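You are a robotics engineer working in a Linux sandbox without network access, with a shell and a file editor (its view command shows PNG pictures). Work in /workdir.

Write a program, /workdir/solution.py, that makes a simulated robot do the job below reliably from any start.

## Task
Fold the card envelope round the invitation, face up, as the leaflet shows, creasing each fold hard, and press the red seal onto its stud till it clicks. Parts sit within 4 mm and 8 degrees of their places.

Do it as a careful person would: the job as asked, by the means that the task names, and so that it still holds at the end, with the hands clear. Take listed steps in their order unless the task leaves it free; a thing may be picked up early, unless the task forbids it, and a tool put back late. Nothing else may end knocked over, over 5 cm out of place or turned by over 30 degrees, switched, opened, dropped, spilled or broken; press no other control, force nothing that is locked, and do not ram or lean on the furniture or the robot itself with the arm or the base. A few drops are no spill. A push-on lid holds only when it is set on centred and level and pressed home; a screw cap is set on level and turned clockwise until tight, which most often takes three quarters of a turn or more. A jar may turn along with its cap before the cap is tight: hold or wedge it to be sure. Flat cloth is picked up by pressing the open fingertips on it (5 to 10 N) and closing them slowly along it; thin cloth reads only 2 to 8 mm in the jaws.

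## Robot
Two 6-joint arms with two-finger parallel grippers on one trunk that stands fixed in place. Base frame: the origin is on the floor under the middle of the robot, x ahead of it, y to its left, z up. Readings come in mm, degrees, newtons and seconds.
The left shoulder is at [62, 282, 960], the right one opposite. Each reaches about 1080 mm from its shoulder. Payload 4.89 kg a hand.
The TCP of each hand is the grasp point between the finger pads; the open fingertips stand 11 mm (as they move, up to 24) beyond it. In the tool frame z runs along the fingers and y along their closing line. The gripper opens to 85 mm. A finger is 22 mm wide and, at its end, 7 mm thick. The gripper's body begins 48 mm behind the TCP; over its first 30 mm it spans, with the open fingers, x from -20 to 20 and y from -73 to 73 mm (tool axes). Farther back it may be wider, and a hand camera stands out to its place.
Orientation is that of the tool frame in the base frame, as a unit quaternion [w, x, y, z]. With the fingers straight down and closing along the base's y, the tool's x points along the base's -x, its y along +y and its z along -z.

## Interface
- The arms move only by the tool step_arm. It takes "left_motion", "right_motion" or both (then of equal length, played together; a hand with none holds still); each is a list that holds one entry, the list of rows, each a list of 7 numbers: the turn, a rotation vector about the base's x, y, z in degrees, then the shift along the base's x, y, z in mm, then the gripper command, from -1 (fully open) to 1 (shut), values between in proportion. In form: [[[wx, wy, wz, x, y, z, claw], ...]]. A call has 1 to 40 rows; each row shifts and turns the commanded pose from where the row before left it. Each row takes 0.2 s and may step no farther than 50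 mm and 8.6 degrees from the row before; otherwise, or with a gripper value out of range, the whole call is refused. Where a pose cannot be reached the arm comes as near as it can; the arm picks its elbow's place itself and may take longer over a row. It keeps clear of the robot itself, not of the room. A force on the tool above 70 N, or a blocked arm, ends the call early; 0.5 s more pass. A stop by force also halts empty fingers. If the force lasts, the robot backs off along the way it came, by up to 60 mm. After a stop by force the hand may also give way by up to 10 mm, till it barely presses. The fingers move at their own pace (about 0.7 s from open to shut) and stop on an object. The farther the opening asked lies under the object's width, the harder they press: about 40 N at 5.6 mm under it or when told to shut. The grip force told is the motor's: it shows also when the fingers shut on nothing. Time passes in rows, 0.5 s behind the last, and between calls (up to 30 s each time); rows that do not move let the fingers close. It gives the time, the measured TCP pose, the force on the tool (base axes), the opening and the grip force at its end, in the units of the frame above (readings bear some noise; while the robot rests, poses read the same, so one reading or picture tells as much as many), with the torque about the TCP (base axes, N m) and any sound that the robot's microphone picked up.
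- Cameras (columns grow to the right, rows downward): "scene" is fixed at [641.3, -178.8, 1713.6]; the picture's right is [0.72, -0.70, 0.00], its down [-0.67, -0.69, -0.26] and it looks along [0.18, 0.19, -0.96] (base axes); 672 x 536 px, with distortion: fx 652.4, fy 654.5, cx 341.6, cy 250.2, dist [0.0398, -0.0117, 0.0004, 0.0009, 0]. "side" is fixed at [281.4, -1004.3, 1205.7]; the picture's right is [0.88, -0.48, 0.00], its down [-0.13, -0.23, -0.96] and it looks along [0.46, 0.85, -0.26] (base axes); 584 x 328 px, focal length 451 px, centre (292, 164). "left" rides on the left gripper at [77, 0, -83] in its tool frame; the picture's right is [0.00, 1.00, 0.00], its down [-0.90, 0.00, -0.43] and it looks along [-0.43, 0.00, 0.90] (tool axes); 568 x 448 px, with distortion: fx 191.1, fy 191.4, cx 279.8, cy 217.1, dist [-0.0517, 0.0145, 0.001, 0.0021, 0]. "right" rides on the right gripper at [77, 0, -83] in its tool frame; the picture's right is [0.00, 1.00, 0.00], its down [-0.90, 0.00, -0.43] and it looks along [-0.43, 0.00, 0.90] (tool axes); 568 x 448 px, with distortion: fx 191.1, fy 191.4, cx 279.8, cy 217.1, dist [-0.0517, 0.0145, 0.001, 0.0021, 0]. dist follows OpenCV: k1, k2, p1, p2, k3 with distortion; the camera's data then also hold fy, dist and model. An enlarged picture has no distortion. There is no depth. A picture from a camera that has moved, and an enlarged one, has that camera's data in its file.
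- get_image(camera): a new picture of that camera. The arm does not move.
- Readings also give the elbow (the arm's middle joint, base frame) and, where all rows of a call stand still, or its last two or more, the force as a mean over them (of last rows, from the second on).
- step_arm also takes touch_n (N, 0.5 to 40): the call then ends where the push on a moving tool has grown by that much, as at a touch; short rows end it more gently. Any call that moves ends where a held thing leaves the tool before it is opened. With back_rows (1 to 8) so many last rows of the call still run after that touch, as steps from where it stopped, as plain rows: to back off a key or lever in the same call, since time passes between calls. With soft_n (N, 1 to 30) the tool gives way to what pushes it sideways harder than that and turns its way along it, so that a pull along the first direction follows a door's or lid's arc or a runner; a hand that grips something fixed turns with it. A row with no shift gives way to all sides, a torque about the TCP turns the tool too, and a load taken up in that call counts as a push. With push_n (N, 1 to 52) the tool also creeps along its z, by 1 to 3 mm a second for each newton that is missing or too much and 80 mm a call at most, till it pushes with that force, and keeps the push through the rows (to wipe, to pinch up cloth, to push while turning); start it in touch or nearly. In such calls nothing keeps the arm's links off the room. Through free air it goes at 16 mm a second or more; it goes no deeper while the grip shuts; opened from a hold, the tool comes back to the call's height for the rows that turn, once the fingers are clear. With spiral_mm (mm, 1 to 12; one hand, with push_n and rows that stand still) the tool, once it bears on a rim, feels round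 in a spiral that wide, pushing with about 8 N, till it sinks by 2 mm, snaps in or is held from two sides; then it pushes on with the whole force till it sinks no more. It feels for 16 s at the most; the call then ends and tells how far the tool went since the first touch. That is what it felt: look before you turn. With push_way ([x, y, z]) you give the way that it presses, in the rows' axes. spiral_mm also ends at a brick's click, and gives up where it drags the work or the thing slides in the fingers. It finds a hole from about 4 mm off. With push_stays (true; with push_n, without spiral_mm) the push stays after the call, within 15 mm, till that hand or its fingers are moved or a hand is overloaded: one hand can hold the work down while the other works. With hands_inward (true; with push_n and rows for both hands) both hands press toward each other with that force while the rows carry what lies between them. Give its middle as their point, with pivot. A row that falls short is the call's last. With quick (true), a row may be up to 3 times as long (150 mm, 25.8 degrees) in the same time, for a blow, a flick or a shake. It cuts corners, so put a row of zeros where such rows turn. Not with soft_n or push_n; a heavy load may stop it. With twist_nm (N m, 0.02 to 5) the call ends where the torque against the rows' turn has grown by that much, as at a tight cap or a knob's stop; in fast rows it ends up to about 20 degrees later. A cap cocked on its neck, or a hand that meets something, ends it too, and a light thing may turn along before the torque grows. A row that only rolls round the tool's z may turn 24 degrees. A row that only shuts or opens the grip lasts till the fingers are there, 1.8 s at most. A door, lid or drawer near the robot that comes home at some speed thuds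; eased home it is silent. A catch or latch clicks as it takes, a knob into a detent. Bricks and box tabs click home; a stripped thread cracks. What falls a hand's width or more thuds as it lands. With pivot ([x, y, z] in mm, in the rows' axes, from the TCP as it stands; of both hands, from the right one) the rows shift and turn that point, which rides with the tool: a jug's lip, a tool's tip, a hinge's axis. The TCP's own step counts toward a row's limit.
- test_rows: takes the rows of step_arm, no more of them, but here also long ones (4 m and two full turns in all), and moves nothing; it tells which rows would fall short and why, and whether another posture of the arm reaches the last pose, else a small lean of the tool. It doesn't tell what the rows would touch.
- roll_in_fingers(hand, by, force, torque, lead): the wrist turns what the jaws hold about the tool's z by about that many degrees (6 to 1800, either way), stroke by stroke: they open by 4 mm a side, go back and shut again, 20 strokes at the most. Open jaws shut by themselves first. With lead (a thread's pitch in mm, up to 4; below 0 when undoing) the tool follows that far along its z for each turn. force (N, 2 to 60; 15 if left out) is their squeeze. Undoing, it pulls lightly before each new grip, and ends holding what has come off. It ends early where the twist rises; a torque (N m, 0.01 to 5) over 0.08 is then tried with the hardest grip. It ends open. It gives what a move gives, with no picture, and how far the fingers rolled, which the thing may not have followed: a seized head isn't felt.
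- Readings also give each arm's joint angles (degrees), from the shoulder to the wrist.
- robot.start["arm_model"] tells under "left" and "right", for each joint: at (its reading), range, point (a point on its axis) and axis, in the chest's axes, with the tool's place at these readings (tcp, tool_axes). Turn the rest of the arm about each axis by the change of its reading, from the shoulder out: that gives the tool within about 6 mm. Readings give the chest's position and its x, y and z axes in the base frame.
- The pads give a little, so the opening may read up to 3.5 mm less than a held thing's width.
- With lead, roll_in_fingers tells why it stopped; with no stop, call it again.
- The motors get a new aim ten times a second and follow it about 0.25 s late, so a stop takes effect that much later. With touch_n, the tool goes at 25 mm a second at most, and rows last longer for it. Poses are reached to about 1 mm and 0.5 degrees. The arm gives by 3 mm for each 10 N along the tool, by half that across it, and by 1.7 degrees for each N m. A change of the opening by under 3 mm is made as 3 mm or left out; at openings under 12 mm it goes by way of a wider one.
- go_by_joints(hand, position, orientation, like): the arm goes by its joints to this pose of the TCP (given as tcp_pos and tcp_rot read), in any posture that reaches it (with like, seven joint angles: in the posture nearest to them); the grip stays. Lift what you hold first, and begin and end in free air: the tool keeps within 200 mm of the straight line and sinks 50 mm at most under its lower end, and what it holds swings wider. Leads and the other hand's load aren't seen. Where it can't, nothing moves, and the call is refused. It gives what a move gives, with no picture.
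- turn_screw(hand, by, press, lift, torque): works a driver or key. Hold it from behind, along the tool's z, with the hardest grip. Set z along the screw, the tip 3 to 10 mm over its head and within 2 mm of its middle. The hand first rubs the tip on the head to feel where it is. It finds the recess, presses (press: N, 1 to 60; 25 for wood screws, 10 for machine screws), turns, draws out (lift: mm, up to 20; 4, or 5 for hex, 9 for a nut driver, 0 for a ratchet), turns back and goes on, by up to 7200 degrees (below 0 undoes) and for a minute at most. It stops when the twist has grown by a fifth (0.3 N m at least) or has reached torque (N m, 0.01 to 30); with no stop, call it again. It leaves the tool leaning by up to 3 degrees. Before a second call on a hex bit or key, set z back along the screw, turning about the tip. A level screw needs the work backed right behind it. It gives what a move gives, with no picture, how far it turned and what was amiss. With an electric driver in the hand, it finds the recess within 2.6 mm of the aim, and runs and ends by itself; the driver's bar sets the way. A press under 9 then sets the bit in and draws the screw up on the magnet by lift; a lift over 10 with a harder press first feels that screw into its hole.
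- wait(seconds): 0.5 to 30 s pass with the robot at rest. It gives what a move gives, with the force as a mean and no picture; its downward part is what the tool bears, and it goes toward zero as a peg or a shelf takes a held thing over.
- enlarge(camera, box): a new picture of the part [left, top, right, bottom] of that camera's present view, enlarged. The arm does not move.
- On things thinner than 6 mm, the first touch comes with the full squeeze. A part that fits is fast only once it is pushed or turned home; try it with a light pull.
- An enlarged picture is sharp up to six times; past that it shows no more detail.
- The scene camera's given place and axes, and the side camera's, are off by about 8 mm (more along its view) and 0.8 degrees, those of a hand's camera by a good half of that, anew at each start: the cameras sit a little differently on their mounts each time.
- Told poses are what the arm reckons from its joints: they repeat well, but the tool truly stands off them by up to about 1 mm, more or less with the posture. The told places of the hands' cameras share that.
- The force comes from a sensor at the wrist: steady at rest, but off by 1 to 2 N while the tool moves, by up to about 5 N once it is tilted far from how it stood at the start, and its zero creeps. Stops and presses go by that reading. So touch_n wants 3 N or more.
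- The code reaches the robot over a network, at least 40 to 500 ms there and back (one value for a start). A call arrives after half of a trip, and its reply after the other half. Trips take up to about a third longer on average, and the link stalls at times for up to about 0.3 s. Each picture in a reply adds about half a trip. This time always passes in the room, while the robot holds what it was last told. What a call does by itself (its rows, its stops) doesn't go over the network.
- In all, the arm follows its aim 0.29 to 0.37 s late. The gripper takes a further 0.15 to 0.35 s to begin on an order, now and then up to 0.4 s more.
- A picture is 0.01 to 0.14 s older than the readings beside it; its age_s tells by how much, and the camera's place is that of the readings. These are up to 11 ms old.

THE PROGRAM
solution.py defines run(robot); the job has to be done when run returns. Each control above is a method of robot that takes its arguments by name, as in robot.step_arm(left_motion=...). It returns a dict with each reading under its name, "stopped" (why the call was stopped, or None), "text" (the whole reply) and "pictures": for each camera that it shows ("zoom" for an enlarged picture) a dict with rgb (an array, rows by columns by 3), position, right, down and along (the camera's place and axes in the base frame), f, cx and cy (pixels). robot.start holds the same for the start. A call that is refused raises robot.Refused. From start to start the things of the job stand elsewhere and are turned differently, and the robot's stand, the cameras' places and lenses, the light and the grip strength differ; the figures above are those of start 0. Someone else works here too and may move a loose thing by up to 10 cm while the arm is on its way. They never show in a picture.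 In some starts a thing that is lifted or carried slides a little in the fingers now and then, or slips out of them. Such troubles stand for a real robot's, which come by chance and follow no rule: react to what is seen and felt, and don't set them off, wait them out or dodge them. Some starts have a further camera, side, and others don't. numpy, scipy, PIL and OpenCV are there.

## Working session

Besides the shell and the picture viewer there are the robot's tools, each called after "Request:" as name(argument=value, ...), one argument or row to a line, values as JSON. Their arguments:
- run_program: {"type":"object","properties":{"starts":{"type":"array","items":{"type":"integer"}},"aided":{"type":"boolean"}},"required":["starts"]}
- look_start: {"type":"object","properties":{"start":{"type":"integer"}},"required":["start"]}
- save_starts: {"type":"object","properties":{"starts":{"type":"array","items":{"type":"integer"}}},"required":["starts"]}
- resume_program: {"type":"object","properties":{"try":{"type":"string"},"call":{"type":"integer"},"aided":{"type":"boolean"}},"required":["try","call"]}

Start 0 reads:
time_s: 0.0
left_tcp_pos: [683.3, 294.7, 1035.8]
left_tcp_rot: [-0.001, 0.0, 1.0, 0.0]
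left_wrist_force: [0.0, 0.0, 0.0]
left_wrist_torque: [0.0, 0.0, 0.0]
left_opening: 85.3
left_finger_force: 0.0
left_joint angles: [-0.8, 19.0, 0.0, 83.3, 102.3, 90.0, -0.8]
left_elbow: [198.9, 415.1, 1362.1]
right_tcp_pos: [543.5, -254.2, 1026.4]
right_tcp_rot: [0.0, 0.001, 1.0, 0.0]
right_wrist_force: [0.0, 0.0, 0.0]
right_wrist_torque: [0.0, 0.0, 0.0]
right_opening: 85.3
right_finger_force: 0.0
right_joint angles: [3.8, 2.6, 0.0, 104.6, 107.2, 90.0, 3.9]
right_elbow: [79.0, -411.9, 1385.0]
chest position: [0.1, 0.0, 960.0]
chest axes: [[1.0, -0.0004, 0.0], [0.0004, 1.0, 0.0], [0.0, 0.0, 1.0]]
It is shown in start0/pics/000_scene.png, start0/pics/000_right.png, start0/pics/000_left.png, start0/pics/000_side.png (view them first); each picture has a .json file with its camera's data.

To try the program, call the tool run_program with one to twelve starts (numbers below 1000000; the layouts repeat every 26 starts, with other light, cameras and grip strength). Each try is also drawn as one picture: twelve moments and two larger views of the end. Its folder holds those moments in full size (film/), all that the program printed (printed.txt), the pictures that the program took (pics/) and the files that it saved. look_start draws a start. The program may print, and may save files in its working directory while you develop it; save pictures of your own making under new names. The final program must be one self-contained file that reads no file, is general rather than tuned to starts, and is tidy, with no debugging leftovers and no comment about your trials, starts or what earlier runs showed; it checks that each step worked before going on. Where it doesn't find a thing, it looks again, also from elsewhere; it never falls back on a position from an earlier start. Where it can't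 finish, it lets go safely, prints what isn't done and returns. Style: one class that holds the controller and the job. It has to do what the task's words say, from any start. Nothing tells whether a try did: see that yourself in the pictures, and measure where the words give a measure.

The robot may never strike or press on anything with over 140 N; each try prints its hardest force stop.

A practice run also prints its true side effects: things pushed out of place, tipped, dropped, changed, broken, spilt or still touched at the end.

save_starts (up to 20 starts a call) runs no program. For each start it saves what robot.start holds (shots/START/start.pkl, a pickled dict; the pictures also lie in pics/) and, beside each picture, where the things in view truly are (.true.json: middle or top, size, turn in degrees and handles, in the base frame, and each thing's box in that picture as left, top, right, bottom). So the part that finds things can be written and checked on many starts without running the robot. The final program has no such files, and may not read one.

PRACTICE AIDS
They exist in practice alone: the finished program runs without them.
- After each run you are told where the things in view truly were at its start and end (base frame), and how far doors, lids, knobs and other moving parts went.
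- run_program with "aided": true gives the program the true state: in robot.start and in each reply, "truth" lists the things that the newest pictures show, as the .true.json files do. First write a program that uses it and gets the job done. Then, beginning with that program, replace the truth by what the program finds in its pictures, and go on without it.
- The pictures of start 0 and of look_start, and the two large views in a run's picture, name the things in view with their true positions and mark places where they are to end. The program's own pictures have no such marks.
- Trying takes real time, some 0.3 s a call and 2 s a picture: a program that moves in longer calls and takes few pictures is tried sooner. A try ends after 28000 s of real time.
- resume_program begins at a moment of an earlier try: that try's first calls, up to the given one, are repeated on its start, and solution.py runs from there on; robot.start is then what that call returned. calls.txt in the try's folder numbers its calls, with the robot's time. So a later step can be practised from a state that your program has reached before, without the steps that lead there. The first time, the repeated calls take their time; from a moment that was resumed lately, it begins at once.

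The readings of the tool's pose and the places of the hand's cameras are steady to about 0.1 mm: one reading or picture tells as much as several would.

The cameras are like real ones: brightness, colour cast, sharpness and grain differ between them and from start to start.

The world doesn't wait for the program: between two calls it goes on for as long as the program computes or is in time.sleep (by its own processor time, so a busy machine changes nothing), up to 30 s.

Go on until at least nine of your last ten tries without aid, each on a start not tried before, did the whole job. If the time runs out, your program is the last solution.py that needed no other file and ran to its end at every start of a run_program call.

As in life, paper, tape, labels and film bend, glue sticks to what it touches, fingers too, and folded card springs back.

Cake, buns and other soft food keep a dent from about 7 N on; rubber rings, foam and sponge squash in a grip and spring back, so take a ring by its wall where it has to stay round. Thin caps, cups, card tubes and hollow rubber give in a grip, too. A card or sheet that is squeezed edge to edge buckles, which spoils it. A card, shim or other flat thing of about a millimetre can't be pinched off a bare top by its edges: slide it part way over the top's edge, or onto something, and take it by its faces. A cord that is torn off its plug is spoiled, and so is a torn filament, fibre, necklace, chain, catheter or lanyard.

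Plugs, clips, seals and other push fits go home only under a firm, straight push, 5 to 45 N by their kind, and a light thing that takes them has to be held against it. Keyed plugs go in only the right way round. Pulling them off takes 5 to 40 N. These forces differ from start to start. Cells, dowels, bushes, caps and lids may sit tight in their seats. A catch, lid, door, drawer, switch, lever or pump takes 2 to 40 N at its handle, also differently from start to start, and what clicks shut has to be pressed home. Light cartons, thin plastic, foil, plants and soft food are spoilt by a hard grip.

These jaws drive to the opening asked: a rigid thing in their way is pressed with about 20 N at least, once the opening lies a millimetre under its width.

```bash
cd /workdir; ls -laR . | head -60; cat start0/pics/*.json; nproc; free -g; python3 -V
```

```text
.:
total 16
drwxr-xr-x  4 agent agent 4096 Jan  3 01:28 .
drwxr-xr-x 22 root  root  4096 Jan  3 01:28 ..
drwxr-xr-x  2 agent agent 4096 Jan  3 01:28 pics
drwxr-xr-x  3 agent agent 4096 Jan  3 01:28 start0

./pics:
total 8
drwxr-xr-x 2 agent agent 4096 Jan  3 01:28 .
drwxr-xr-x 4 agent agent 4096 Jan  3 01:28 ..

./start0:
total 12
drwxr-xr-x 3 agent agent 4096 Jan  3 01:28 .
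drwxr-xr-x 4 agent agent 4096 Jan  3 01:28 ..
drwxr-xr-x 2 agent agent 4096 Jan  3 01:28 pics

./start0/pics:
total 1508
drwxr-xr-x 2 agent agent   4096 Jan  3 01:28 .
drwxr-xr-x 3 agent agent   4096 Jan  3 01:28 ..
-rw-r--r-- 1 agent agent    272 Jan  1  1970 000_left.json
-rw-r--r-- 1 agent agent 319927 Jan  1  1970 000_left.png
-rw-r--r-- 1 agent agent    271 Jan  1  1970 000_right.json
-rw-r--r-- 1 agent agent 326637 Jan  1  1970 000_right.png
-rw-r--r-- 1 agent agent    273 Jan  1  1970 000_scene.json
-rw-r--r-- 1 agent agent 596430 Jan  1  1970 000_scene.png
-rw-r--r-- 1 agent agent    198 Jan  1  1970 000_side.json
-rw-r--r-- 1 agent agent 267263 Jan  1  1970 000_side.png
{"position": [606.4, 296.2, 1118.2], "right": [-0.0003, 1.0, -0.0005], "down": [0.9031, 0.0004, 0.4295], "along": [0.4295, -0.0003, -0.9031], "f": 191.1, "cx": 279.8, "cy": 217.1, "fy": 191.4, "dist": [-0.0517, 0.0145, 0.001, 0.0021, 0], "model": "radial", "age_s": 0.029}{"position": [466.1, -253.2, 1108.8], "right": [0.001, 1.0, -0.0005], "down": [0.9027, -0.0008, 0.4301], "along": [0.4301, -0.001, -0.9027], "f": 191.1, "cx": 279.8, "cy": 217.1, "fy": 191.4, "dist": [-0.0517, 0.0145, 0.001, 0.0021, 0], "model": "radial", "age_s": 0.031}{"position": [641.3, -178.8, 1713.6], "right": [0.718, -0.696, 0.0], "down": [-0.6713, -0.6925, -0.2641], "along": [0.1838, 0.1896, -0.9645], "f": 652.4, "cx": 341.6, "cy": 250.2, "fy": 654.5, "dist": [0.0398, -0.0117, 0.0004, 0.0009, 0], "model": "radial", "age_s": 0.077}{"position": [281.4, -1004.3, 1205.7], "right": [0.8778, -0.4791, 0.0], "down": [-0.1263, -0.2314, -0.9646], "along": [0.4621, 0.8467, -0.2636], "f": 450.6, "cx": 292.0, "cy": 164.0, "age_s": 0.088}2
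               total        used        free      shared  buff/cache   available
Mem:               3           0           3           0           0           3
Swap:              0           0           0
Python 3.13.15
```

View /workdir/start0/pics/000_scene.png

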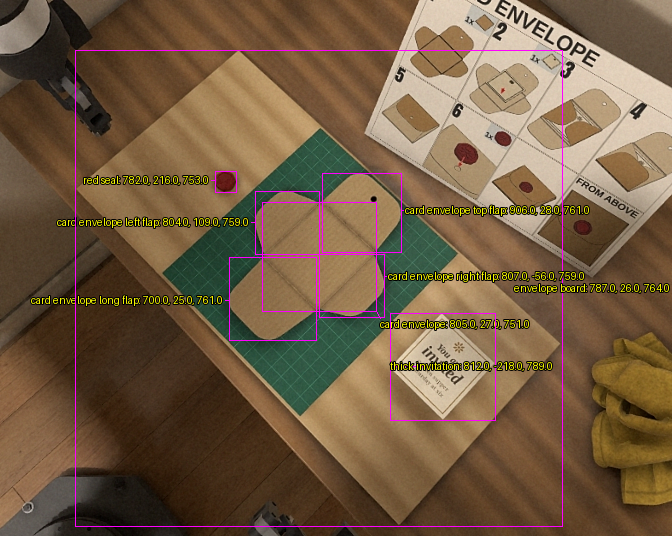

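View /workdir/start0/pics/000_right.png

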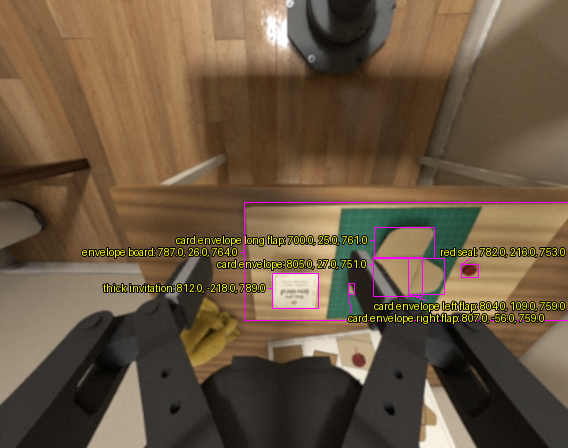

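View /workdir/start0/pics/000_left.png

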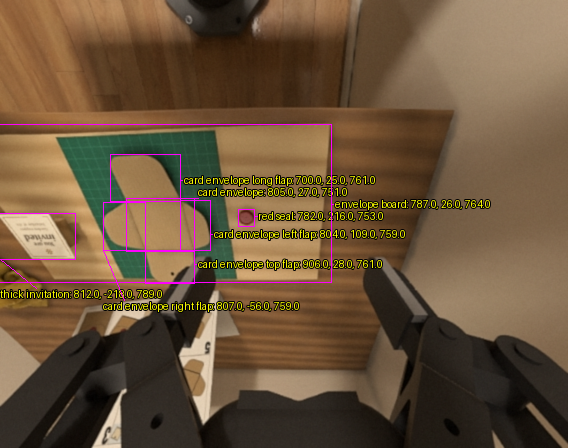

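View /workdir/start0/pics/000_side.png

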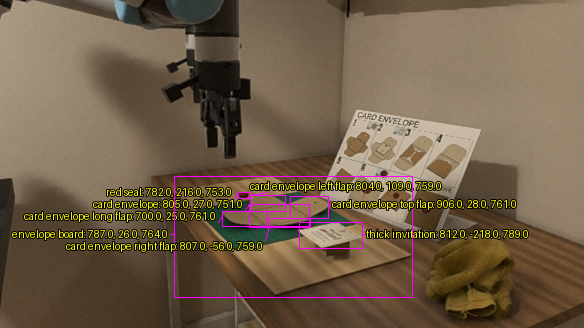

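Request:
save_starts(
  starts=[0,1,2,3,4,5,6,7,8,9,10,11,12],
)

```text
shots/0: start.pkl, pics/000_scene.true.json, pics/000_right.true.json, pics/000_left.true.json, pics/000_side.true.json
shots/1: start.pkl, pics/000_scene.true.json, pics/000_right.true.json, pics/000_left.true.json, pics/000_side.true.json
shots/2: start.pkl, pics/000_scene.true.json, pics/000_right.true.json, pics/000_left.true.json, pics/000_side.true.json
shots/3: start.pkl, pics/000_scene.true.json, pics/000_right.true.json, pics/000_left.true.json, pics/000_side.true.json
shots/4: start.pkl, pics/000_scene.true.json, pics/000_right.true.json, pics/000_left.true.json, pics/000_side.true.json
shots/5: start.pkl, pics/000_scene.true.json, pics/000_right.true.json, pics/000_left.true.json, pics/000_side.true.json
shots/6: start.pkl, pics/000_scene.true.json, pics/000_right.true.json, pics/000_left.true.json, pics/000_side.true.json
shots/7: start.pkl, pics/000_scene.true.json, pics/000_right.true.json, pics/000_left.true.json, pics/000_side.true.json
shots/8: start.pkl, pics/000_scene.true.json, pics/000_right.true.json, pics/000_left.true.json, pics/000_side.true.json
shots/9: start.pkl, pics/000_scene.true.json, pics/000_right.true.json, pics/000_left.true.json, pics/000_side.true.json
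shots/10: start.pkl, pics/000_scene.true.json, pics/000_right.true.json, pics/000_left.true.json, pics/000_side.true.json
shots/11: start.pkl, pics/000_scene.true.json, pics/000_right.true.json, pics/000_left.true.json, pics/000_side.true.json
shots/12: start.pkl, pics/000_scene.true.json, pics/000_right.true.json, pics/000_left.true.json, pics/000_side.true.json
```

```bash
cd /workdir; ls shots/0 shots/0/pics; cat shots/0/pics/000_scene.true.json; python3 -c "
import pickle
s=pickle.load(open('shots/0/start.pkl','rb'))
for k,v in s.items():
    if k=='pictures':
        for c,p in v.items(): print(c,{a:(b if a!='rgb' else b.shape) for a,b in p.items()})
    else: print(k,repr(v))
"
```

```text
shots/0:
pics
start.pkl

shots/0/pics:
000_left.json
000_left.png
000_left.true.json
000_right.json
000_right.png
000_right.true.json
000_scene.json
000_scene.png
000_scene.true.json
000_side.json
000_side.png
000_side.true.json
{"time_s": 0.0, "things": [{"name": "card envelope", "centre": [805.0, 27.0, 751.0], "size": [118.0, 126.0, 1.0], "yaw": -89.0, "tilt": 0, "foot_top_z": [750.0, 752.0], "box": [262, 202, 376, 311]}, {"name": "thick invitation", "centre": [812.0, -218.0, 789.0], "size": [100.0, 108.0, 2.0], "yaw": -89.0, "tilt": 0, "foot_top_z": [788.0, 789.0], "box": [390, 313, 495, 420]}, {"name": "red seal", "centre": [782.0, 216.0, 753.0], "size": [33.0, 33.0, 11.0], "yaw": -20.0, "tilt": 0, "foot_top_z": [748.0, 759.0], "box": [215, 171, 236, 192]}, {"name": "card envelope left flap", "centre": [804.0, 109.0, 759.0], "handles": [[803.0, 131.0, 767.0]], "moves": "turns", "axis": [1.0, 0.02, 0.0], "pivot": [804.0, 86.0, 753.0], "now": 19.9, "shut_open": [180.0, 0.0], "box": [255, 191, 319, 254]}, {"name": "card envelope long flap", "centre": [700.0, 25.0, 761.0], "handles":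 [[661.0, 24.0, 771.0]], "moves": "turns", "axis": [-0.02, 1.0, 0.0], "pivot": [742.0, 26.0, 753.0], "now": 13.6, "shut_open": [180.0, 0.0], "box": [229, 257, 316, 340]}, {"name": "envelope board", "centre": [787.0, 26.0, 764.0], "size": [700.0, 350.0, 48.0], "yaw": -89.0, "tilt": 0, "foot_top_z": [740.0, 788.0], "box": [75, 50, 562, 526]}, {"name": "card envelope right flap", "centre": [807.0, -56.0, 759.0], "handles": [[807.0, -77.0, 767.0]], "moves": "turns", "axis": [-1.0, -0.02, 0.0], "pivot": [806.0, -32.0, 753.0], "now": 19.9, "shut_open": [180.0, 0.0], "box": [319, 254, 384, 317]}, {"name": "card envelope top flap", "centre": [906.0, 28.0, 761.0], "handles": [[938.0, 29.0, 769.0]], "moves": "turns", "axis": [0.02, -1.0, 0.0], "pivot": [868.0, 28.0, 754.0], "now": 14.6, "shut_open": [180.0, 0.0], "box": [322, 173, 401, 252]}]}stopped None
text 'time_s: 0.0\nleft_tcp_pos: [683.3, 294.7, 1035.8]\nleft_tcp_rot: [-0.001, 0.0, 1.0, 0.0]\nleft_wrist_force: [0.0, 0.0, 0.0]\nleft_wrist_torque: [0.0, 0.0, 0.0]\nleft_opening: 85.3\nleft_finger_force: 0.0\nleft_joint angles: [-0.8, 19.0, 0.0, 83.3, 102.3, 90.0, -0.8]\nleft_elbow: [198.9, 415.1, 1362.1]\nright_tcp_pos: [543.5, -254.2, 1026.4]\nright_tcp_rot: [0.0, 0.001, 1.0, 0.0]\nright_wrist_force: [0.0, 0.0, 0.0]\nright_wrist_torque: [0.0, 0.0, 0.0]\nright_opening: 85.3\nright_finger_force: 0.0\nright_joint angles: [3.8, 2.6, 0.0, 104.6, 107.2, 90.0, 3.9]\nright_elbow: [79.0, -411.9, 1385.0]\nchest position: [0.1, 0.0, 960.0]\nchest axes: [[1.0, -0.0004, 0.0], [0.0004, 1.0, 0.0], [0.0, 0.0, 1.0]]'
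time_s 0.0
left_tcp_pos [683.3, 294.7, 1035.8]
left_tcp_rot [-0.001, 0.0, 1.0, 0.0]
left_wrist_force [0.0, 0.0, 0.0]
left_wrist_torque [0.0, 0.0, 0.0]
left_opening 85.3
left_finger_force 0.0
left_joint angles [-0.8, 19.0, 0.0, 83.3, 102.3, 90.0, -0.8]
left_elbow [198.9, 415.1, 1362.1]
right_tcp_pos [543.5, -254.2, 1026.4]
right_tcp_rot [0.0, 0.001, 1.0, 0.0]
right_wrist_force [0.0, 0.0, 0.0]
right_wrist_torque [0.0, 0.0, 0.0]
right_opening 85.3
right_finger_force 0.0
right_joint angles [3.8, 2.6, 0.0, 104.6, 107.2, 90.0, 3.9]
right_elbow [79.0, -411.9, 1385.0]
chest position [0.1, 0.0, 960.0]
chest axes [[1.0, -0.0004, 0.0], [0.0004, 1.0, 0.0], [0.0, 0.0, 1.0]]
scene {'position': array([ 641.3, -178.8, 1713.6]), 'right': array([ 0.718, -0.696,  0.   ]), 'down': array([-0.6713, -0.6925, -0.2641]), 'along': array([ 0.1838,  0.1896, -0.9645]), 'f': 652.4, 'cx': 341.6, 'cy': 250.2, 'fy': 654.5, 'dist': array([ 0.0398, -0.0117,  0.0004,  0.0009,  0.    ]), 'model': 'radial', 'age_s': 0.077, 'rgb': (536, 672, 3)}
right {'position': array([ 466.1, -253.2, 1108.8]), 'right': array([ 1.e-03,  1.e+00, -5.e-04]), 'down': array([ 9.027e-01, -8.000e-04,  4.301e-01]), 'along': array([ 0.4301, -0.001 , -0.9027]), 'f': 191.1, 'cx': 279.8, 'cy': 217.1, 'fy': 191.4, 'dist': array([-0.0517,  0.0145,  0.001 ,  0.0021,  0.    ]), 'model': 'radial', 'age_s': 0.031, 'rgb': (448, 568, 3)}
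left {'position': array([ 606.4,  296.2, 1118.2]), 'right': array([-3.e-04,  1.e+00, -5.e-04]), 'down': array([9.031e-01, 4.000e-04, 4.295e-01]), 'along': array([ 4.295e-01, -3.000e-04, -9.031e-01]), 'f': 191.1, 'cx': 279.8, 'cy': 217.1, 'fy': 191.4, 'dist': array([-0.0517,  0.0145,  0.001 ,  0.0021,  0.    ]), 'model': 'radial', 'age_s': 0.029, 'rgb': (448, 568, 3)}
side {'position': array([  281.4, -1004.3,  1205.7]), 'right': array([ 0.8778, -0.4791,  0.    ]), 'down': array([-0.1263, -0.2314, -0.9646]), 'along': array([ 0.4621,  0.8467, -0.2636]), 'f': 450.6, 'cx': 292.0, 'cy': 164.0, 'age_s': 0.088, 'rgb': (328, 584, 3)}
arm_model {'left': {'at': [-0.83, 19.02, 0.0, 83.34, 102.31, 89.99, -0.82], 'range': [[-170.0, 170.0], [-95.0, 112.0], [0.0, 0.0], [2.0, 164.0], [-66.0, 273.0], [-170.0, 170.0], [-175.0, 175.0]], 'point': [[60.0, 420.0, 0.0], [62.0, 282.0, 0.0], [62.0, 282.0, 0.0], [198.6, 415.0, 401.8], [581.5, 420.5, 317.8], [583.3, 293.5, 317.8], [683.2, 295.0, 217.7]], 'axis': [[0.0, 0.0, -1.0], [-0.0144, 0.9999, 0.0], [0.0, 0.0, 0.0], [-0.0144, 0.9999, 0.0], [0.0144, -0.9999, 0.0], [0.9999, 0.0144, -0.0009], [0.0009, 0.0002, 1.0]], 'slides': [False, False, False, False, False, False, False], 'tcp': [683.1, 294.9, 75.7], 'tool_axes': [[-1.0, -0.0001, 0.0009], [-0.0001, 1.0, -0.0002], [-0.0009, -0.0002, -1.0]]}, 'right': {'at': [3.78, 2.6, 0.0, 104.63, 107.23, 90.01, 3.87], 'range': [[-170.0, 170.0], [-95.0, 112.0], [0.0, 0.0], [2.0, 164.0], [-66.0, 273.0], [-170.0, 170.0], [-175.0, 175.0]], 'point': [[60.0, -420.0, 0.0], [50.9, -282.3, 0.0], [50.9, -282.3, 0.0], [78.8, -411.7, 424.6], [452.4, -387.0, 308.4], [444.0, -260.3, 308.4], [543.8, -253.7, 208.4]], 'axis': [[0.0, 0.0, 1.0], [-0.066, 0.9978, 0.0], [0.0, 0.0, 0.0], [-0.066, 0.9978, 0.0], [0.066, -0.9978, 0.0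], [-0.9978, -0.066, 0.0001], [-0.0001, -0.0002, -1.0]], 'slides': [False, False, False, False, False, False, False], 'tcp': [543.8, -253.8, 66.3], 'tool_axes': [[-1.0, 0.0015, 0.0001], [0.0015, 1.0, -0.0002], [-0.0001, -0.0002, -1.0]]}}
```

Request:
save_starts(
  starts=[13,14,15,16,17,18,19,20,21,22,23,24,25],
)

```text
shots/13: start.pkl, pics/000_scene.true.json, pics/000_right.true.json, pics/000_left.true.json, pics/000_side.true.json
shots/14: start.pkl, pics/000_scene.true.json, pics/000_right.true.json, pics/000_left.true.json, pics/000_side.true.json
shots/15: start.pkl, pics/000_scene.true.json, pics/000_right.true.json, pics/000_left.true.json, pics/000_side.true.json
shots/16: start.pkl, pics/000_scene.true.json, pics/000_right.true.json, pics/000_left.true.json, pics/000_side.true.json
shots/17: start.pkl, pics/000_scene.true.json, pics/000_right.true.json, pics/000_left.true.json, pics/000_side.true.json
shots/18: start.pkl, pics/000_scene.true.json, pics/000_right.true.json, pics/000_left.true.json, pics/000_side.true.json
shots/19: start.pkl, pics/000_scene.true.json, pics/000_right.true.json, pics/000_left.true.json, pics/000_side.true.json
shots/20: start.pkl, pics/000_scene.true.json, pics/000_right.true.json, pics/000_left.true.json, pics/000_side.true.json
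shots/21: start.pkl, pics/000_scene.true.json, pics/000_right.true.json, pics/000_left.true.json, pics/000_side.true.json
shots/22: start.pkl, pics/000_scene.true.json, pics/000_right.true.json, pics/000_left.true.json, pics/000_side.true.json
shots/23: start.pkl, pics/000_scene.true.json, pics/000_right.true.json, pics/000_left.true.json, pics/000_side.true.json
shots/24: start.pkl, pics/000_scene.true.json, pics/000_right.true.json, pics/000_left.true.json, pics/000_side.true.json
shots/25: start.pkl, pics/000_scene.true.json, pics/000_right.true.json, pics/000_left.true.json, pics/000_side.true.json
```

```bash
cd /workdir; mkdir -p view; cat > tab.py <<'E'
import json,pickle,glob,numpy as np
from PIL import Image
for i in range(26):
    T={}
    for f in glob.glob(f'shots/{i}/pics/*.true.json'):
        for t in json.load(open(f))['things']: T[t['name']]=t
    s=pickle.load(open(f'shots/{i}/start.pkl','rb'))
    print(i,list(s['pictures']),s['left_tcp_pos'],s['right_tcp_pos'],s['chest position'], s['pictures']['scene']['position'])
    for n in ['envelope board','card envelope','thick invitation','red seal']:
        t=T.get(n)
        if t: print('    ',n,t['centre'],t['size'],t['yaw'],t['foot_top_z'])
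    print('    ',[(n[14:],t['pivot'],t['now'],t['handles'][0]) for n,t in sorted(T.items()) if 'flap' in n], [n for n in T if 'flap' not in n and n not in ['envelope board','card envelope','thick invitation','red seal']])
ims=[pickle.load(open(f'shots/{i}/start.pkl','rb'))['pictures']['scene']['rgb'] for i in range(26)]
for k in range(3):
    W=Image.new('RGB',(672*3,536*3))
    for j,im in enumerate(ims[k*9:k*9+9]): W.paste(Image.fromarray(im),((j%3)*672,(j//3)*536))
    W.save(f'view/sc{k}.png')
E
python3 tab.py
```

```text
0 ['scene', 'right', 'left', 'side'] [683.3, 294.7, 1035.8] [543.5, -254.2, 1026.4] [0.1, 0.0, 960.0] [ 641.3 -178.8 1713.6]
     envelope board [787.0, 26.0, 764.0] [700.0, 350.0, 48.0] -89.0 [740.0, 788.0]
     card envelope [805.0, 27.0, 751.0] [118.0, 126.0, 1.0] -89.0 [750.0, 752.0]
     thick invitation [812.0, -218.0, 789.0] [100.0, 108.0, 2.0] -89.0 [788.0, 789.0]
     red seal [782.0, 216.0, 753.0] [33.0, 33.0, 11.0] -20.0 [748.0, 759.0]
     [('left flap', [804.0, 86.0, 753.0], 19.9, [803.0, 131.0, 767.0]), ('long flap', [742.0, 26.0, 753.0], 13.6, [661.0, 24.0, 771.0]), ('right flap', [806.0, -32.0, 753.0], 19.9, [807.0, -77.0, 767.0]), ('top flap', [868.0, 28.0, 754.0], 14.6, [938.0, 29.0, 769.0])] []
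1 ['scene', 'right', 'left', 'side'] [614.5, 299.2, 1064.2] [406.2, -589.8, 987.8] [0.2, 0.1, 960.2] [ 474.6   10.5 1906.7]
     card envelope [814.0, 42.0, 751.0] [118.0, 126.0, 1.0] -90.0 [750.0, 752.0]
     thick invitation [815.0, -203.0, 789.0] [100.0, 108.0, 2.0] -90.0 [788.0, 789.0]
     red seal [769.0, 350.0, 753.0] [33.0, 33.0, 11.0] -51.0 [748.0, 759.0]
     [('left flap', [814.0, 101.0, 753.0], 19.9, [814.0, 146.0, 767.0]), ('long flap', [751.0, 42.0, 753.0], 13.6, [669.0, 42.0, 771.0])] []
2 ['scene', 'right', 'left', 'side'] [595.9, 345.5, 1060.0] [551.0, -101.4, 1087.7] [-0.1, 0.1, 960.1] [ 615.8  160.7 1733. ]
     card envelope [855.0, 143.0, 751.0] [118.0, 126.0, 1.0] -89.0 [750.0, 752.0]
     thick invitation [861.0, -102.0, 789.0] [100.0, 108.0, 2.0] -89.0 [788.0, 789.0]
     red seal [819.0, 406.0, 753.0] [33.0, 33.0, 11.0] 77.0 [748.0, 759.0]
     [('left flap', [854.0, 202.0, 753.0], 19.9, [853.0, 247.0, 767.0]), ('long flap', [792.0, 142.0, 753.0], 13.6, [710.0, 140.0, 771.0])] []
3 ['scene', 'right', 'left', 'side'] [608.7, 399.9, 1014.5] [586.7, -182.6, 1006.6] [-0.0, 0.0, 960.0] [ 620.7   91.9 1730. ]
     envelope board [837.0, 80.0, 764.0] [700.0, 350.0, 48.0] -91.0 [740.0, 788.0]
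     card envelope [855.0, 80.0, 751.0] [118.0, 126.0, 1.0] -91.0 [750.0, 752.0]
     thick invitation [851.0, -165.0, 789.0] [100.0, 108.0, 2.0] -91.0 [788.0, 789.0]
     red seal [858.0, 385.0, 753.0] [33.0, 33.0, 11.0] 107.0 [748.0, 759.0]
     [('left flap', [856.0, 139.0, 753.0], 19.9, [858.0, 184.0, 767.0]), ('long flap', [792.0, 81.0, 753.0], 13.6, [710.0, 83.0, 771.0]), ('right flap', [854.0, 21.0, 753.0], 19.9, [852.0, -24.0, 767.0])] []
4 ['scene', 'right', 'left', 'side'] [548.5, 293.9, 1070.9] [539.2, -152.0, 1072.2] [-0.2, -0.0, 959.9] [ 587.1  230.7 1700.7]
     envelope board [798.0, 20.0, 764.0] [700.0, 350.0, 48.0] -91.0 [740.0, 788.0]
     card envelope [816.0, 19.0, 751.0] [118.0, 126.0, 1.0] -91.0 [750.0, 752.0]
     thick invitation [812.0, -226.0, 789.0] [100.0, 108.0, 2.0] -91.0 [788.0, 789.0]
     red seal [810.0, 302.0, 753.0] [33.0, 33.0, 11.0] 123.0 [748.0, 759.0]
     [('long flap', [753.0, 21.0, 753.0], 13.6, [672.0, 23.0, 771.0]), ('right flap', [815.0, -40.0, 753.0], 19.9, [814.0, -85.0, 767.0])] []
5 ['scene', 'right', 'left', 'side'] [636.0, 266.4, 1014.9] [515.9, -219.8, 1060.2] [0.2, -0.2, 960.0] [ 536.6    9.5 1722.8]
     envelope board [801.0, 46.0, 764.0] [700.0, 350.0, 48.0] -90.0 [740.0, 788.0]
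     card envelope [819.0, 46.0, 751.0] [118.0, 126.0, 1.0] -90.0 [750.0, 752.0]
     thick invitation [823.0, -199.0, 789.0] [100.0, 108.0, 2.0] -90.0 [788.0, 789.0]
     red seal [756.0, 318.0, 753.0] [33.0, 33.0, 11.0] -126.0 [748.0, 759.0]
     [('left flap', [819.0, 105.0, 753.0], 19.9, [819.0, 151.0, 767.0]), ('long flap', [756.0, 46.0, 753.0], 13.6, [675.0, 46.0, 771.0]), ('right flap', [820.0, -13.0, 753.0], 19.9, [820.0, -58.0, 767.0]), ('top flap', [882.0, 47.0, 754.0], 14.6, [952.0, 47.0, 769.0])] []
6 ['scene', 'right', 'left', 'side'] [650.3, 355.9, 1015.0] [599.8, -222.9, 1051.6] [-0.0, -0.0, 959.9] [ 510.   -95.3 1678.8]
     envelope board [802.0, 52.0, 764.0] [700.0, 350.0, 48.0] -92.0 [740.0, 788.0]
     card envelope [820.0, 51.0, 751.0] [118.0, 126.0, 1.0] -92.0 [750.0, 752.0]
     thick invitation [814.0, -194.0, 789.0] [100.0, 108.0, 2.0] -92.0 [788.0, 789.0]
     red seal [820.0, 362.0, 753.0] [33.0, 33.0, 11.0] 146.0 [748.0, 759.0]
     [('left flap', [822.0, 110.0, 753.0], 19.9, [823.0, 155.0, 767.0]), ('long flap', [757.0, 53.0, 753.0], 13.6, [675.0, 56.0, 771.0]), ('right flap', [818.0, -8.0, 753.0], 19.9, [817.0, -53.0, 767.0])] []
7 ['scene', 'right', 'left', 'side'] [591.3, 209.9, 1003.1] [548.8, -246.4, 1037.3] [0.0, -0.0, 960.0] [ 461.2   91.  1674.2]
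     envelope board [791.0, 19.0, 764.0] [700.0, 350.0, 48.0] -90.0 [740.0, 788.0]
     card envelope [809.0, 19.0, 751.0] [118.0, 126.0, 1.0] -90.0 [750.0, 752.0]
     thick invitation [811.0, -226.0, 789.0] [100.0, 108.0, 2.0] -90.0 [788.0, 789.0]
     red seal [755.0, 253.0, 753.0] [33.0, 33.0, 11.0] 163.0 [748.0, 759.0]
     [('left flap', [809.0, 78.0, 753.0], 19.9, [809.0, 123.0, 767.0]), ('long flap', [746.0, 19.0, 753.0], 13.6, [664.0, 19.0, 771.0]), ('right flap', [809.0, -40.0, 753.0], 19.9, [809.0, -85.0, 767.0]), ('top flap', [872.0, 19.0, 754.0], 14.6, [942.0, 20.0, 769.0])] []
8 ['scene', 'right', 'left', 'side'] [603.8, 387.9, 1059.8] [533.6, -170.0, 1082.7] [-0.1, 0.1, 960.0] [ 528.4   96.6 1697.9]
     card envelope [817.0, 74.0, 751.0] [118.0, 126.0, 1.0] -90.0 [750.0, 752.0]
     thick invitation [821.0, -171.0, 789.0] [100.0, 108.0, 2.0] -90.0 [788.0, 789.0]
     red seal [775.0, 328.0, 753.0] [33.0, 33.0, 11.0] -19.0 [748.0, 759.0]
     [('left flap', [817.0, 133.0, 753.0], 19.9, [816.0, 178.0, 767.0]), ('long flap', [754.0, 73.0, 753.0], 13.6, [673.0, 72.0, 771.0])] []
9 ['scene', 'right', 'left', 'side'] [653.1, 350.9, 1008.8] [630.7, -212.4, 1050.0] [-0.0, -0.1, 960.0] [ 555.6  133.4 1719.2]
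     envelope board [791.0, 24.0, 764.0] [700.0, 350.0, 48.0] -89.0 [740.0, 788.0]
     card envelope [809.0, 25.0, 751.0] [118.0, 126.0, 1.0] -89.0 [750.0, 752.0]
     thick invitation [815.0, -220.0, 789.0] [100.0, 108.0, 2.0] -89.0 [788.0, 789.0]
     red seal [785.0, 215.0, 753.0] [33.0, 33.0, 11.0] 59.0 [748.0, 759.0]
     [('left flap', [808.0, 84.0, 753.0], 19.9, [807.0, 129.0, 767.0]), ('long flap', [746.0, 24.0, 753.0], 13.6, [664.0, 22.0, 771.0]), ('right flap', [810.0, -34.0, 753.0], 19.9, [811.0, -79.0, 767.0])] []
10 ['scene', 'right', 'left', 'side'] [707.5, 312.8, 1009.7] [637.6, -262.6, 1080.5] [0.0, 0.1, 960.0] [ 656.3  -20.1 1728.1]
     envelope board [795.0, 20.0, 764.0] [700.0, 350.0, 48.0] -90.0 [740.0, 788.0]
     card envelope [813.0, 20.0, 751.0] [118.0, 126.0, 1.0] -90.0 [750.0, 752.0]
     thick invitation [815.0, -225.0, 789.0] [100.0, 108.0, 2.0] -90.0 [788.0, 789.0]
     red seal [836.0, 226.0, 753.0] [33.0, 33.0, 11.0] 171.0 [748.0, 759.0]
     [('left flap', [813.0, 79.0, 753.0], 19.9, [813.0, 124.0, 767.0]), ('long flap', [750.0, 20.0, 753.0], 13.6, [668.0, 20.0, 771.0]), ('right flap', [813.0, -39.0, 753.0], 19.9, [813.0, -84.0, 767.0]), ('top flap', [876.0, 20.0, 754.0], 14.6, [946.0, 20.0, 769.0])] []
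11 ['scene', 'right', 'left', 'side'] [658.9, 275.6, 1049.8] [624.1, -159.2, 1040.4] [0.1, -0.1, 959.9] [ 545.8 -257.5 2059. ]
     envelope board [797.0, 35.0, 764.0] [700.0, 350.0, 48.0] -90.0 [740.0, 788.0]
     card envelope [815.0, 35.0, 751.0] [118.0, 126.0, 1.0] -90.0 [750.0, 752.0]
     thick invitation [818.0, -210.0, 789.0] [100.0, 108.0, 2.0] -90.0 [788.0, 789.0]
     red seal [779.0, 350.0, 753.0] [33.0, 33.0, 11.0] 28.0 [748.0, 759.0]
     [('left flap', [815.0, 94.0, 753.0], 19.9, [815.0, 139.0, 767.0]), ('long flap', [752.0, 35.0, 753.0], 13.6, [671.0, 35.0, 771.0]), ('right flap', [815.0, -24.0, 753.0], 19.9, [815.0, -69.0, 767.0]), ('top flap', [878.0, 35.0, 754.0], 14.6, [948.0, 35.0, 769.0])] []
12 ['scene', 'right', 'left', 'side'] [598.5, 272.1, 1070.5] [702.1, -264.7, 996.2] [-0.1, -0.1, 960.1] [ 541.9  -94.2 1693.7]
     envelope board [796.0, 43.0, 764.0] [700.0, 350.0, 48.0] -92.0 [740.0, 788.0]
     card envelope [814.0, 43.0, 751.0] [118.0, 126.0, 1.0] -92.0 [750.0, 752.0]
     thick invitation [806.0, -202.0, 789.0] [100.0, 108.0, 2.0] -92.0 [788.0, 789.0]
     red seal [833.0, 359.0, 753.0] [33.0, 33.0, 11.0] -11.0 [748.0, 759.0]
     [('left flap', [817.0, 101.0, 753.0], 19.9, [818.0, 147.0, 767.0]), ('long flap', [751.0, 45.0, 753.0], 13.6, [670.0, 48.0, 771.0]), ('right flap', [812.0, -16.0, 753.0], 19.9, [810.0, -62.0, 767.0]), ('top flap', [877.0, 40.0, 754.0], 14.6, [947.0, 37.0, 769.0])] ['yellow t-shirt']
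13 ['scene', 'right', 'left', 'side'] [621.6, 305.5, 1071.6] [543.8, -135.5, 1074.4] [-0.2, -0.3, 960.0] [ 624.6  304.2 1703.5]
     envelope board [795.0, 120.0, 764.0] [700.0, 350.0, 48.0] -90.0 [740.0, 788.0]
     card envelope [813.0, 120.0, 751.0] [118.0, 126.0, 1.0] -90.0 [750.0, 752.0]
     thick invitation [815.0, -125.0, 789.0] [100.0, 108.0, 2.0] -90.0 [788.0, 789.0]
     red seal [831.0, 385.0, 753.0] [33.0, 33.0, 11.0] -21.0 [748.0, 759.0]
     [('left flap', [813.0, 179.0, 753.0], 19.9, [813.0, 224.0, 767.0]), ('long flap', [750.0, 120.0, 753.0], 13.6, [668.0, 120.0, 771.0]), ('right flap', [813.0, 61.0, 753.0], 19.9, [813.0, 16.0, 767.0])] []
14 ['scene', 'right', 'left', 'side'] [520.4, 307.2, 1025.9] [570.1, -250.9, 1029.8] [-0.0, 0.1, 960.2] [ 568.3  -29.9 1732.8]
     card envelope [811.0, 56.0, 751.0] [118.0, 126.0, 1.0] -88.0 [750.0, 752.0]
     thick invitation [822.0, -189.0, 789.0] [100.0, 108.0, 2.0] -88.0 [788.0, 789.0]
     red seal [787.0, 256.0, 753.0] [33.0, 33.0, 11.0] 142.0 [748.0, 759.0]
     [('left flap', [808.0, 115.0, 753.0], 19.9, [807.0, 160.0, 767.0]), ('long flap', [748.0, 53.0, 753.0], 13.6, [666.0, 50.0, 771.0]), ('right flap', [813.0, -3.0, 753.0], 19.9, [814.0, -48.0, 767.0])] []
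15 ['scene', 'right', 'left', 'side'] [565.3, 295.5, 999.6] [577.2, -209.0, 1047.7] [-0.0, 0.2, 960.2] [ 576.   261.7 1696.4]
     envelope board [836.0, 66.0, 764.0] [700.0, 350.0, 48.0] -90.0 [740.0, 788.0]
     card envelope [854.0, 66.0, 751.0] [118.0, 126.0, 1.0] -90.0 [750.0, 752.0]
     thick invitation [854.0, -179.0, 789.0] [100.0, 108.0, 2.0] -90.0 [788.0, 789.0]
     red seal [872.0, 357.0, 753.0] [33.0, 33.0, 11.0] 155.0 [748.0, 759.0]
     [('left flap', [855.0, 125.0, 753.0], 19.9, [855.0, 170.0, 767.0]), ('long flap', [791.0, 67.0, 753.0], 13.6, [710.0, 67.0, 771.0]), ('right flap', [854.0, 7.0, 753.0], 19.9, [853.0, -38.0, 767.0])] []
16 ['scene', 'right', 'left', 'side'] [540.4, 278.3, 1090.2] [606.7, -151.5, 1046.9] [-0.1, 0.1, 959.9] [ 629.4  -86.4 1726.5]
     envelope board [840.0, 66.0, 764.0] [700.0, 350.0, 48.0] -92.0 [740.0, 788.0]
     card envelope [858.0, 66.0, 751.0] [118.0, 126.0, 1.0] -92.0 [750.0, 752.0]
     thick invitation [851.0, -179.0, 789.0] [100.0, 108.0, 2.0] -92.0 [788.0, 789.0]
     red seal [863.0, 348.0, 753.0] [33.0, 33.0, 11.0] -104.0 [748.0, 759.0]
     [('long flap', [795.0, 68.0, 753.0], 13.6, [713.0, 71.0, 771.0]), ('right flap', [856.0, 7.0, 753.0], 19.9, [854.0, -38.0, 767.0])] []
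17 ['scene', 'right', 'left', 'side'] [649.5, 258.7, 1017.6] [611.3, -311.8, 1031.1] [0.1, -0.1, 960.3] [ 546.5  130.3 1666. ]
     envelope board [796.0, 34.0, 764.0] [700.0, 350.0, 48.0] -90.0 [740.0, 788.0]
     card envelope [814.0, 34.0, 751.0] [118.0, 126.0, 1.0] -90.0 [750.0, 752.0]
     thick invitation [817.0, -211.0, 789.0] [100.0, 108.0, 2.0] -90.0 [788.0, 789.0]
     red seal [781.0, 222.0, 753.0] [33.0, 33.0, 11.0] -102.0 [748.0, 759.0]
     [('left flap', [814.0, 93.0, 753.0], 19.9, [814.0, 138.0, 767.0]), ('long flap', [751.0, 33.0, 753.0], 13.6, [670.0, 33.0, 771.0]), ('right flap', [815.0, -25.0, 753.0], 19.9, [815.0, -70.0, 767.0]), ('top flap', [877.0, 34.0, 754.0], 14.6, [947.0, 34.0, 769.0])] []
18 ['scene', 'right', 'left', 'side'] [585.6, 246.8, 1053.5] [633.7, -284.5, 994.0] [-0.1, 0.2, 960.0] [ 648.5   14.3 1758.1]
     envelope board [797.0, 20.0, 764.0] [700.0, 350.0, 48.0] -91.0 [740.0, 788.0]
     card envelope [815.0, 19.0, 751.0] [118.0, 126.0, 1.0] -91.0 [750.0, 752.0]
     thick invitation [811.0, -226.0, 789.0] [100.0, 108.0, 2.0] -91.0 [788.0, 789.0]
     red seal [749.0, 287.0, 753.0] [33.0, 33.0, 11.0] -37.0 [748.0, 759.0]
     [('left flap', [817.0, 78.0, 753.0], 19.9, [818.0, 123.0, 767.0]), ('long flap', [752.0, 21.0, 753.0], 13.6, [670.0, 23.0, 771.0]), ('right flap', [813.0, -40.0, 753.0], 19.9, [812.0, -85.0, 767.0])] []
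19 ['scene', 'right', 'left', 'side'] [579.0, 280.6, 1066.2] [627.8, -268.0, 1068.7] [0.0, -0.1, 960.0] [ 626.2  104.  1744.3]
     card envelope [859.0, 87.0, 751.0] [118.0, 126.0, 1.0] -89.0 [750.0, 752.0]
     thick invitation [867.0, -158.0, 789.0] [100.0, 108.0, 2.0] -89.0 [788.0, 789.0]
     red seal [845.0, 294.0, 753.0] [33.0, 33.0, 11.0] -79.0 [748.0, 759.0]
     [('left flap', [857.0, 146.0, 753.0], 19.9, [856.0, 191.0, 767.0]), ('long flap', [796.0, 85.0, 753.0], 13.6, [714.0, 83.0, 771.0])] []
20 ['scene', 'right', 'left', 'side'] [598.9, 229.3, 1017.8] [642.1, -237.0, 1033.9] [-0.1, 0.0, 959.9] [ 535.2   29.  1735.8]
     envelope board [786.0, 31.0, 764.0] [700.0, 350.0, 48.0] -88.0 [740.0, 788.0]
     card envelope [804.0, 31.0, 751.0] [118.0, 126.0, 1.0] -88.0 [750.0, 752.0]
     thick invitation [812.0, -214.0, 789.0] [100.0, 108.0, 2.0] -88.0 [788.0, 789.0]
     red seal [770.0, 249.0, 753.0] [33.0, 33.0, 11.0] -142.0 [748.0, 759.0]
     [('left flap', [802.0, 90.0, 753.0], 19.9, [801.0, 135.0, 767.0]), ('long flap', [741.0, 30.0, 753.0], 13.6, [659.0, 27.0, 771.0]), ('right flap', [805.0, -28.0, 753.0], 19.9, [806.0, -73.0, 767.0]), ('top flap', [867.0, 33.0, 754.0], 14.6, [936.0, 35.0, 769.0])] []
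21 ['scene', 'right', 'left', 'side'] [610.7, 339.9, 1010.1] [420.5, -561.6, 1140.9] [0.0, -0.1, 960.0] [ 405.1 -186.3 2297. ]
     envelope board [788.0, 112.0, 764.0] [700.0, 350.0, 48.0] -88.0 [740.0, 788.0]
     card envelope [806.0, 113.0, 751.0] [118.0, 126.0, 1.0] -88.0 [750.0, 752.0]
     thick invitation [817.0, -132.0, 789.0] [100.0, 108.0, 2.0] -88.0 [788.0, 789.0]
     red seal [724.0, 383.0, 753.0] [33.0, 33.0, 11.0] -86.0 [748.0, 759.0]
     [('left flap', [804.0, 172.0, 753.0], 19.9, [802.0, 217.0, 767.0]), ('long flap', [743.0, 111.0, 753.0], 13.6, [661.0, 108.0, 771.0]), ('right flap', [808.0, 54.0, 753.0], 19.9, [810.0, 9.0, 767.0]), ('top flap', [869.0, 115.0, 754.0], 14.6, [939.0, 118.0, 769.0])] []
22 ['scene', 'right', 'left', 'side'] [635.8, 292.0, 1061.9] [681.1, -275.3, 984.6] [-0.1, 0.1, 959.8] [ 571.3   71.7 1769.6]
     envelope board [785.0, 61.0, 764.0] [700.0, 350.0, 48.0] -92.0 [740.0, 788.0]
     card envelope [803.0, 61.0, 751.0] [118.0, 126.0, 1.0] -92.0 [750.0, 752.0]
     thick invitation [797.0, -184.0, 789.0] [100.0, 108.0, 2.0] -92.0 [788.0, 789.0]
     red seal [734.0, 318.0, 753.0] [33.0, 33.0, 11.0] -54.0 [748.0, 759.0]
     [('left flap', [805.0, 120.0, 753.0], 19.9, [807.0, 165.0, 767.0]), ('long flap', [740.0, 63.0, 753.0], 13.6, [659.0, 66.0, 771.0]), ('right flap', [801.0, 2.0, 753.0], 19.9, [800.0, -43.0, 767.0])] ['yellow t-shirt']
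23 ['scene', 'right', 'left', 'side'] [692.6, 351.0, 991.8] [591.9, -235.4, 1009.0] [0.2, 0.1, 959.9] [ 606.3   62.7 1700.6]
     envelope board [837.0, 20.0, 764.0] [700.0, 350.0, 48.0] -90.0 [740.0, 788.0]
     card envelope [855.0, 20.0, 751.0] [118.0, 126.0, 1.0] -90.0 [750.0, 752.0]
     thick invitation [856.0, -225.0, 789.0] [100.0, 108.0, 2.0] -90.0 [788.0, 789.0]
     red seal [830.0, 213.0, 753.0] [33.0, 33.0, 11.0] 16.0 [748.0, 759.0]
     [('left flap', [856.0, 79.0, 753.0], 19.9, [856.0, 124.0, 767.0]), ('long flap', [792.0, 20.0, 753.0], 13.6, [711.0, 21.0, 771.0]), ('right flap', [855.0, -39.0, 753.0], 19.9, [855.0, -84.0, 767.0])] []
24 ['scene', 'right', 'left', 'side'] [661.7, 398.0, 1003.6] [412.3, -577.0, 1061.5] [-0.0, -0.0, 959.8] [ 504.  -106.1 1940.2]
     envelope board [797.0, 78.0, 764.0] [700.0, 350.0, 48.0] -86.0 [740.0, 788.0]
     card envelope [815.0, 80.0, 751.0] [118.0, 126.0, 1.0] -86.0 [750.0, 752.0]
     thick invitation [834.0, -165.0, 789.0] [100.0, 108.0, 2.0] -86.0 [788.0, 789.0]
     red seal [759.0, 351.0, 753.0] [33.0, 33.0, 11.0] 37.0 [748.0, 759.0]
     [('left flap', [810.0, 139.0, 753.0], 19.9, [807.0, 184.0, 767.0]), ('long flap', [752.0, 75.0, 753.0], 13.6, [670.0, 69.0, 771.0])] []
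25 ['scene', 'right', 'left', 'side'] [572.1, 340.0, 1038.1] [607.8, -193.4, 997.4] [0.1, 0.1, 959.9] [ 587.8  -44.3 1713.3]
     envelope board [788.0, 63.0, 764.0] [700.0, 350.0, 48.0] -90.0 [740.0, 788.0]
     card envelope [806.0, 63.0, 751.0] [118.0, 126.0, 1.0] -90.0 [750.0, 752.0]
     thick invitation [806.0, -182.0, 789.0] [100.0, 108.0, 2.0] -90.0 [788.0, 789.0]
     red seal [758.0, 365.0, 753.0] [33.0, 33.0, 11.0] -145.0 [748.0, 759.0]
     [('left flap', [806.0, 122.0, 753.0], 19.9, [806.0, 167.0, 767.0]), ('long flap', [743.0, 63.0, 753.0], 13.6, [661.0, 64.0, 771.0]), ('right flap', [805.0, 4.0, 753.0], 19.9, [805.0, -41.0, 767.0])] []
```

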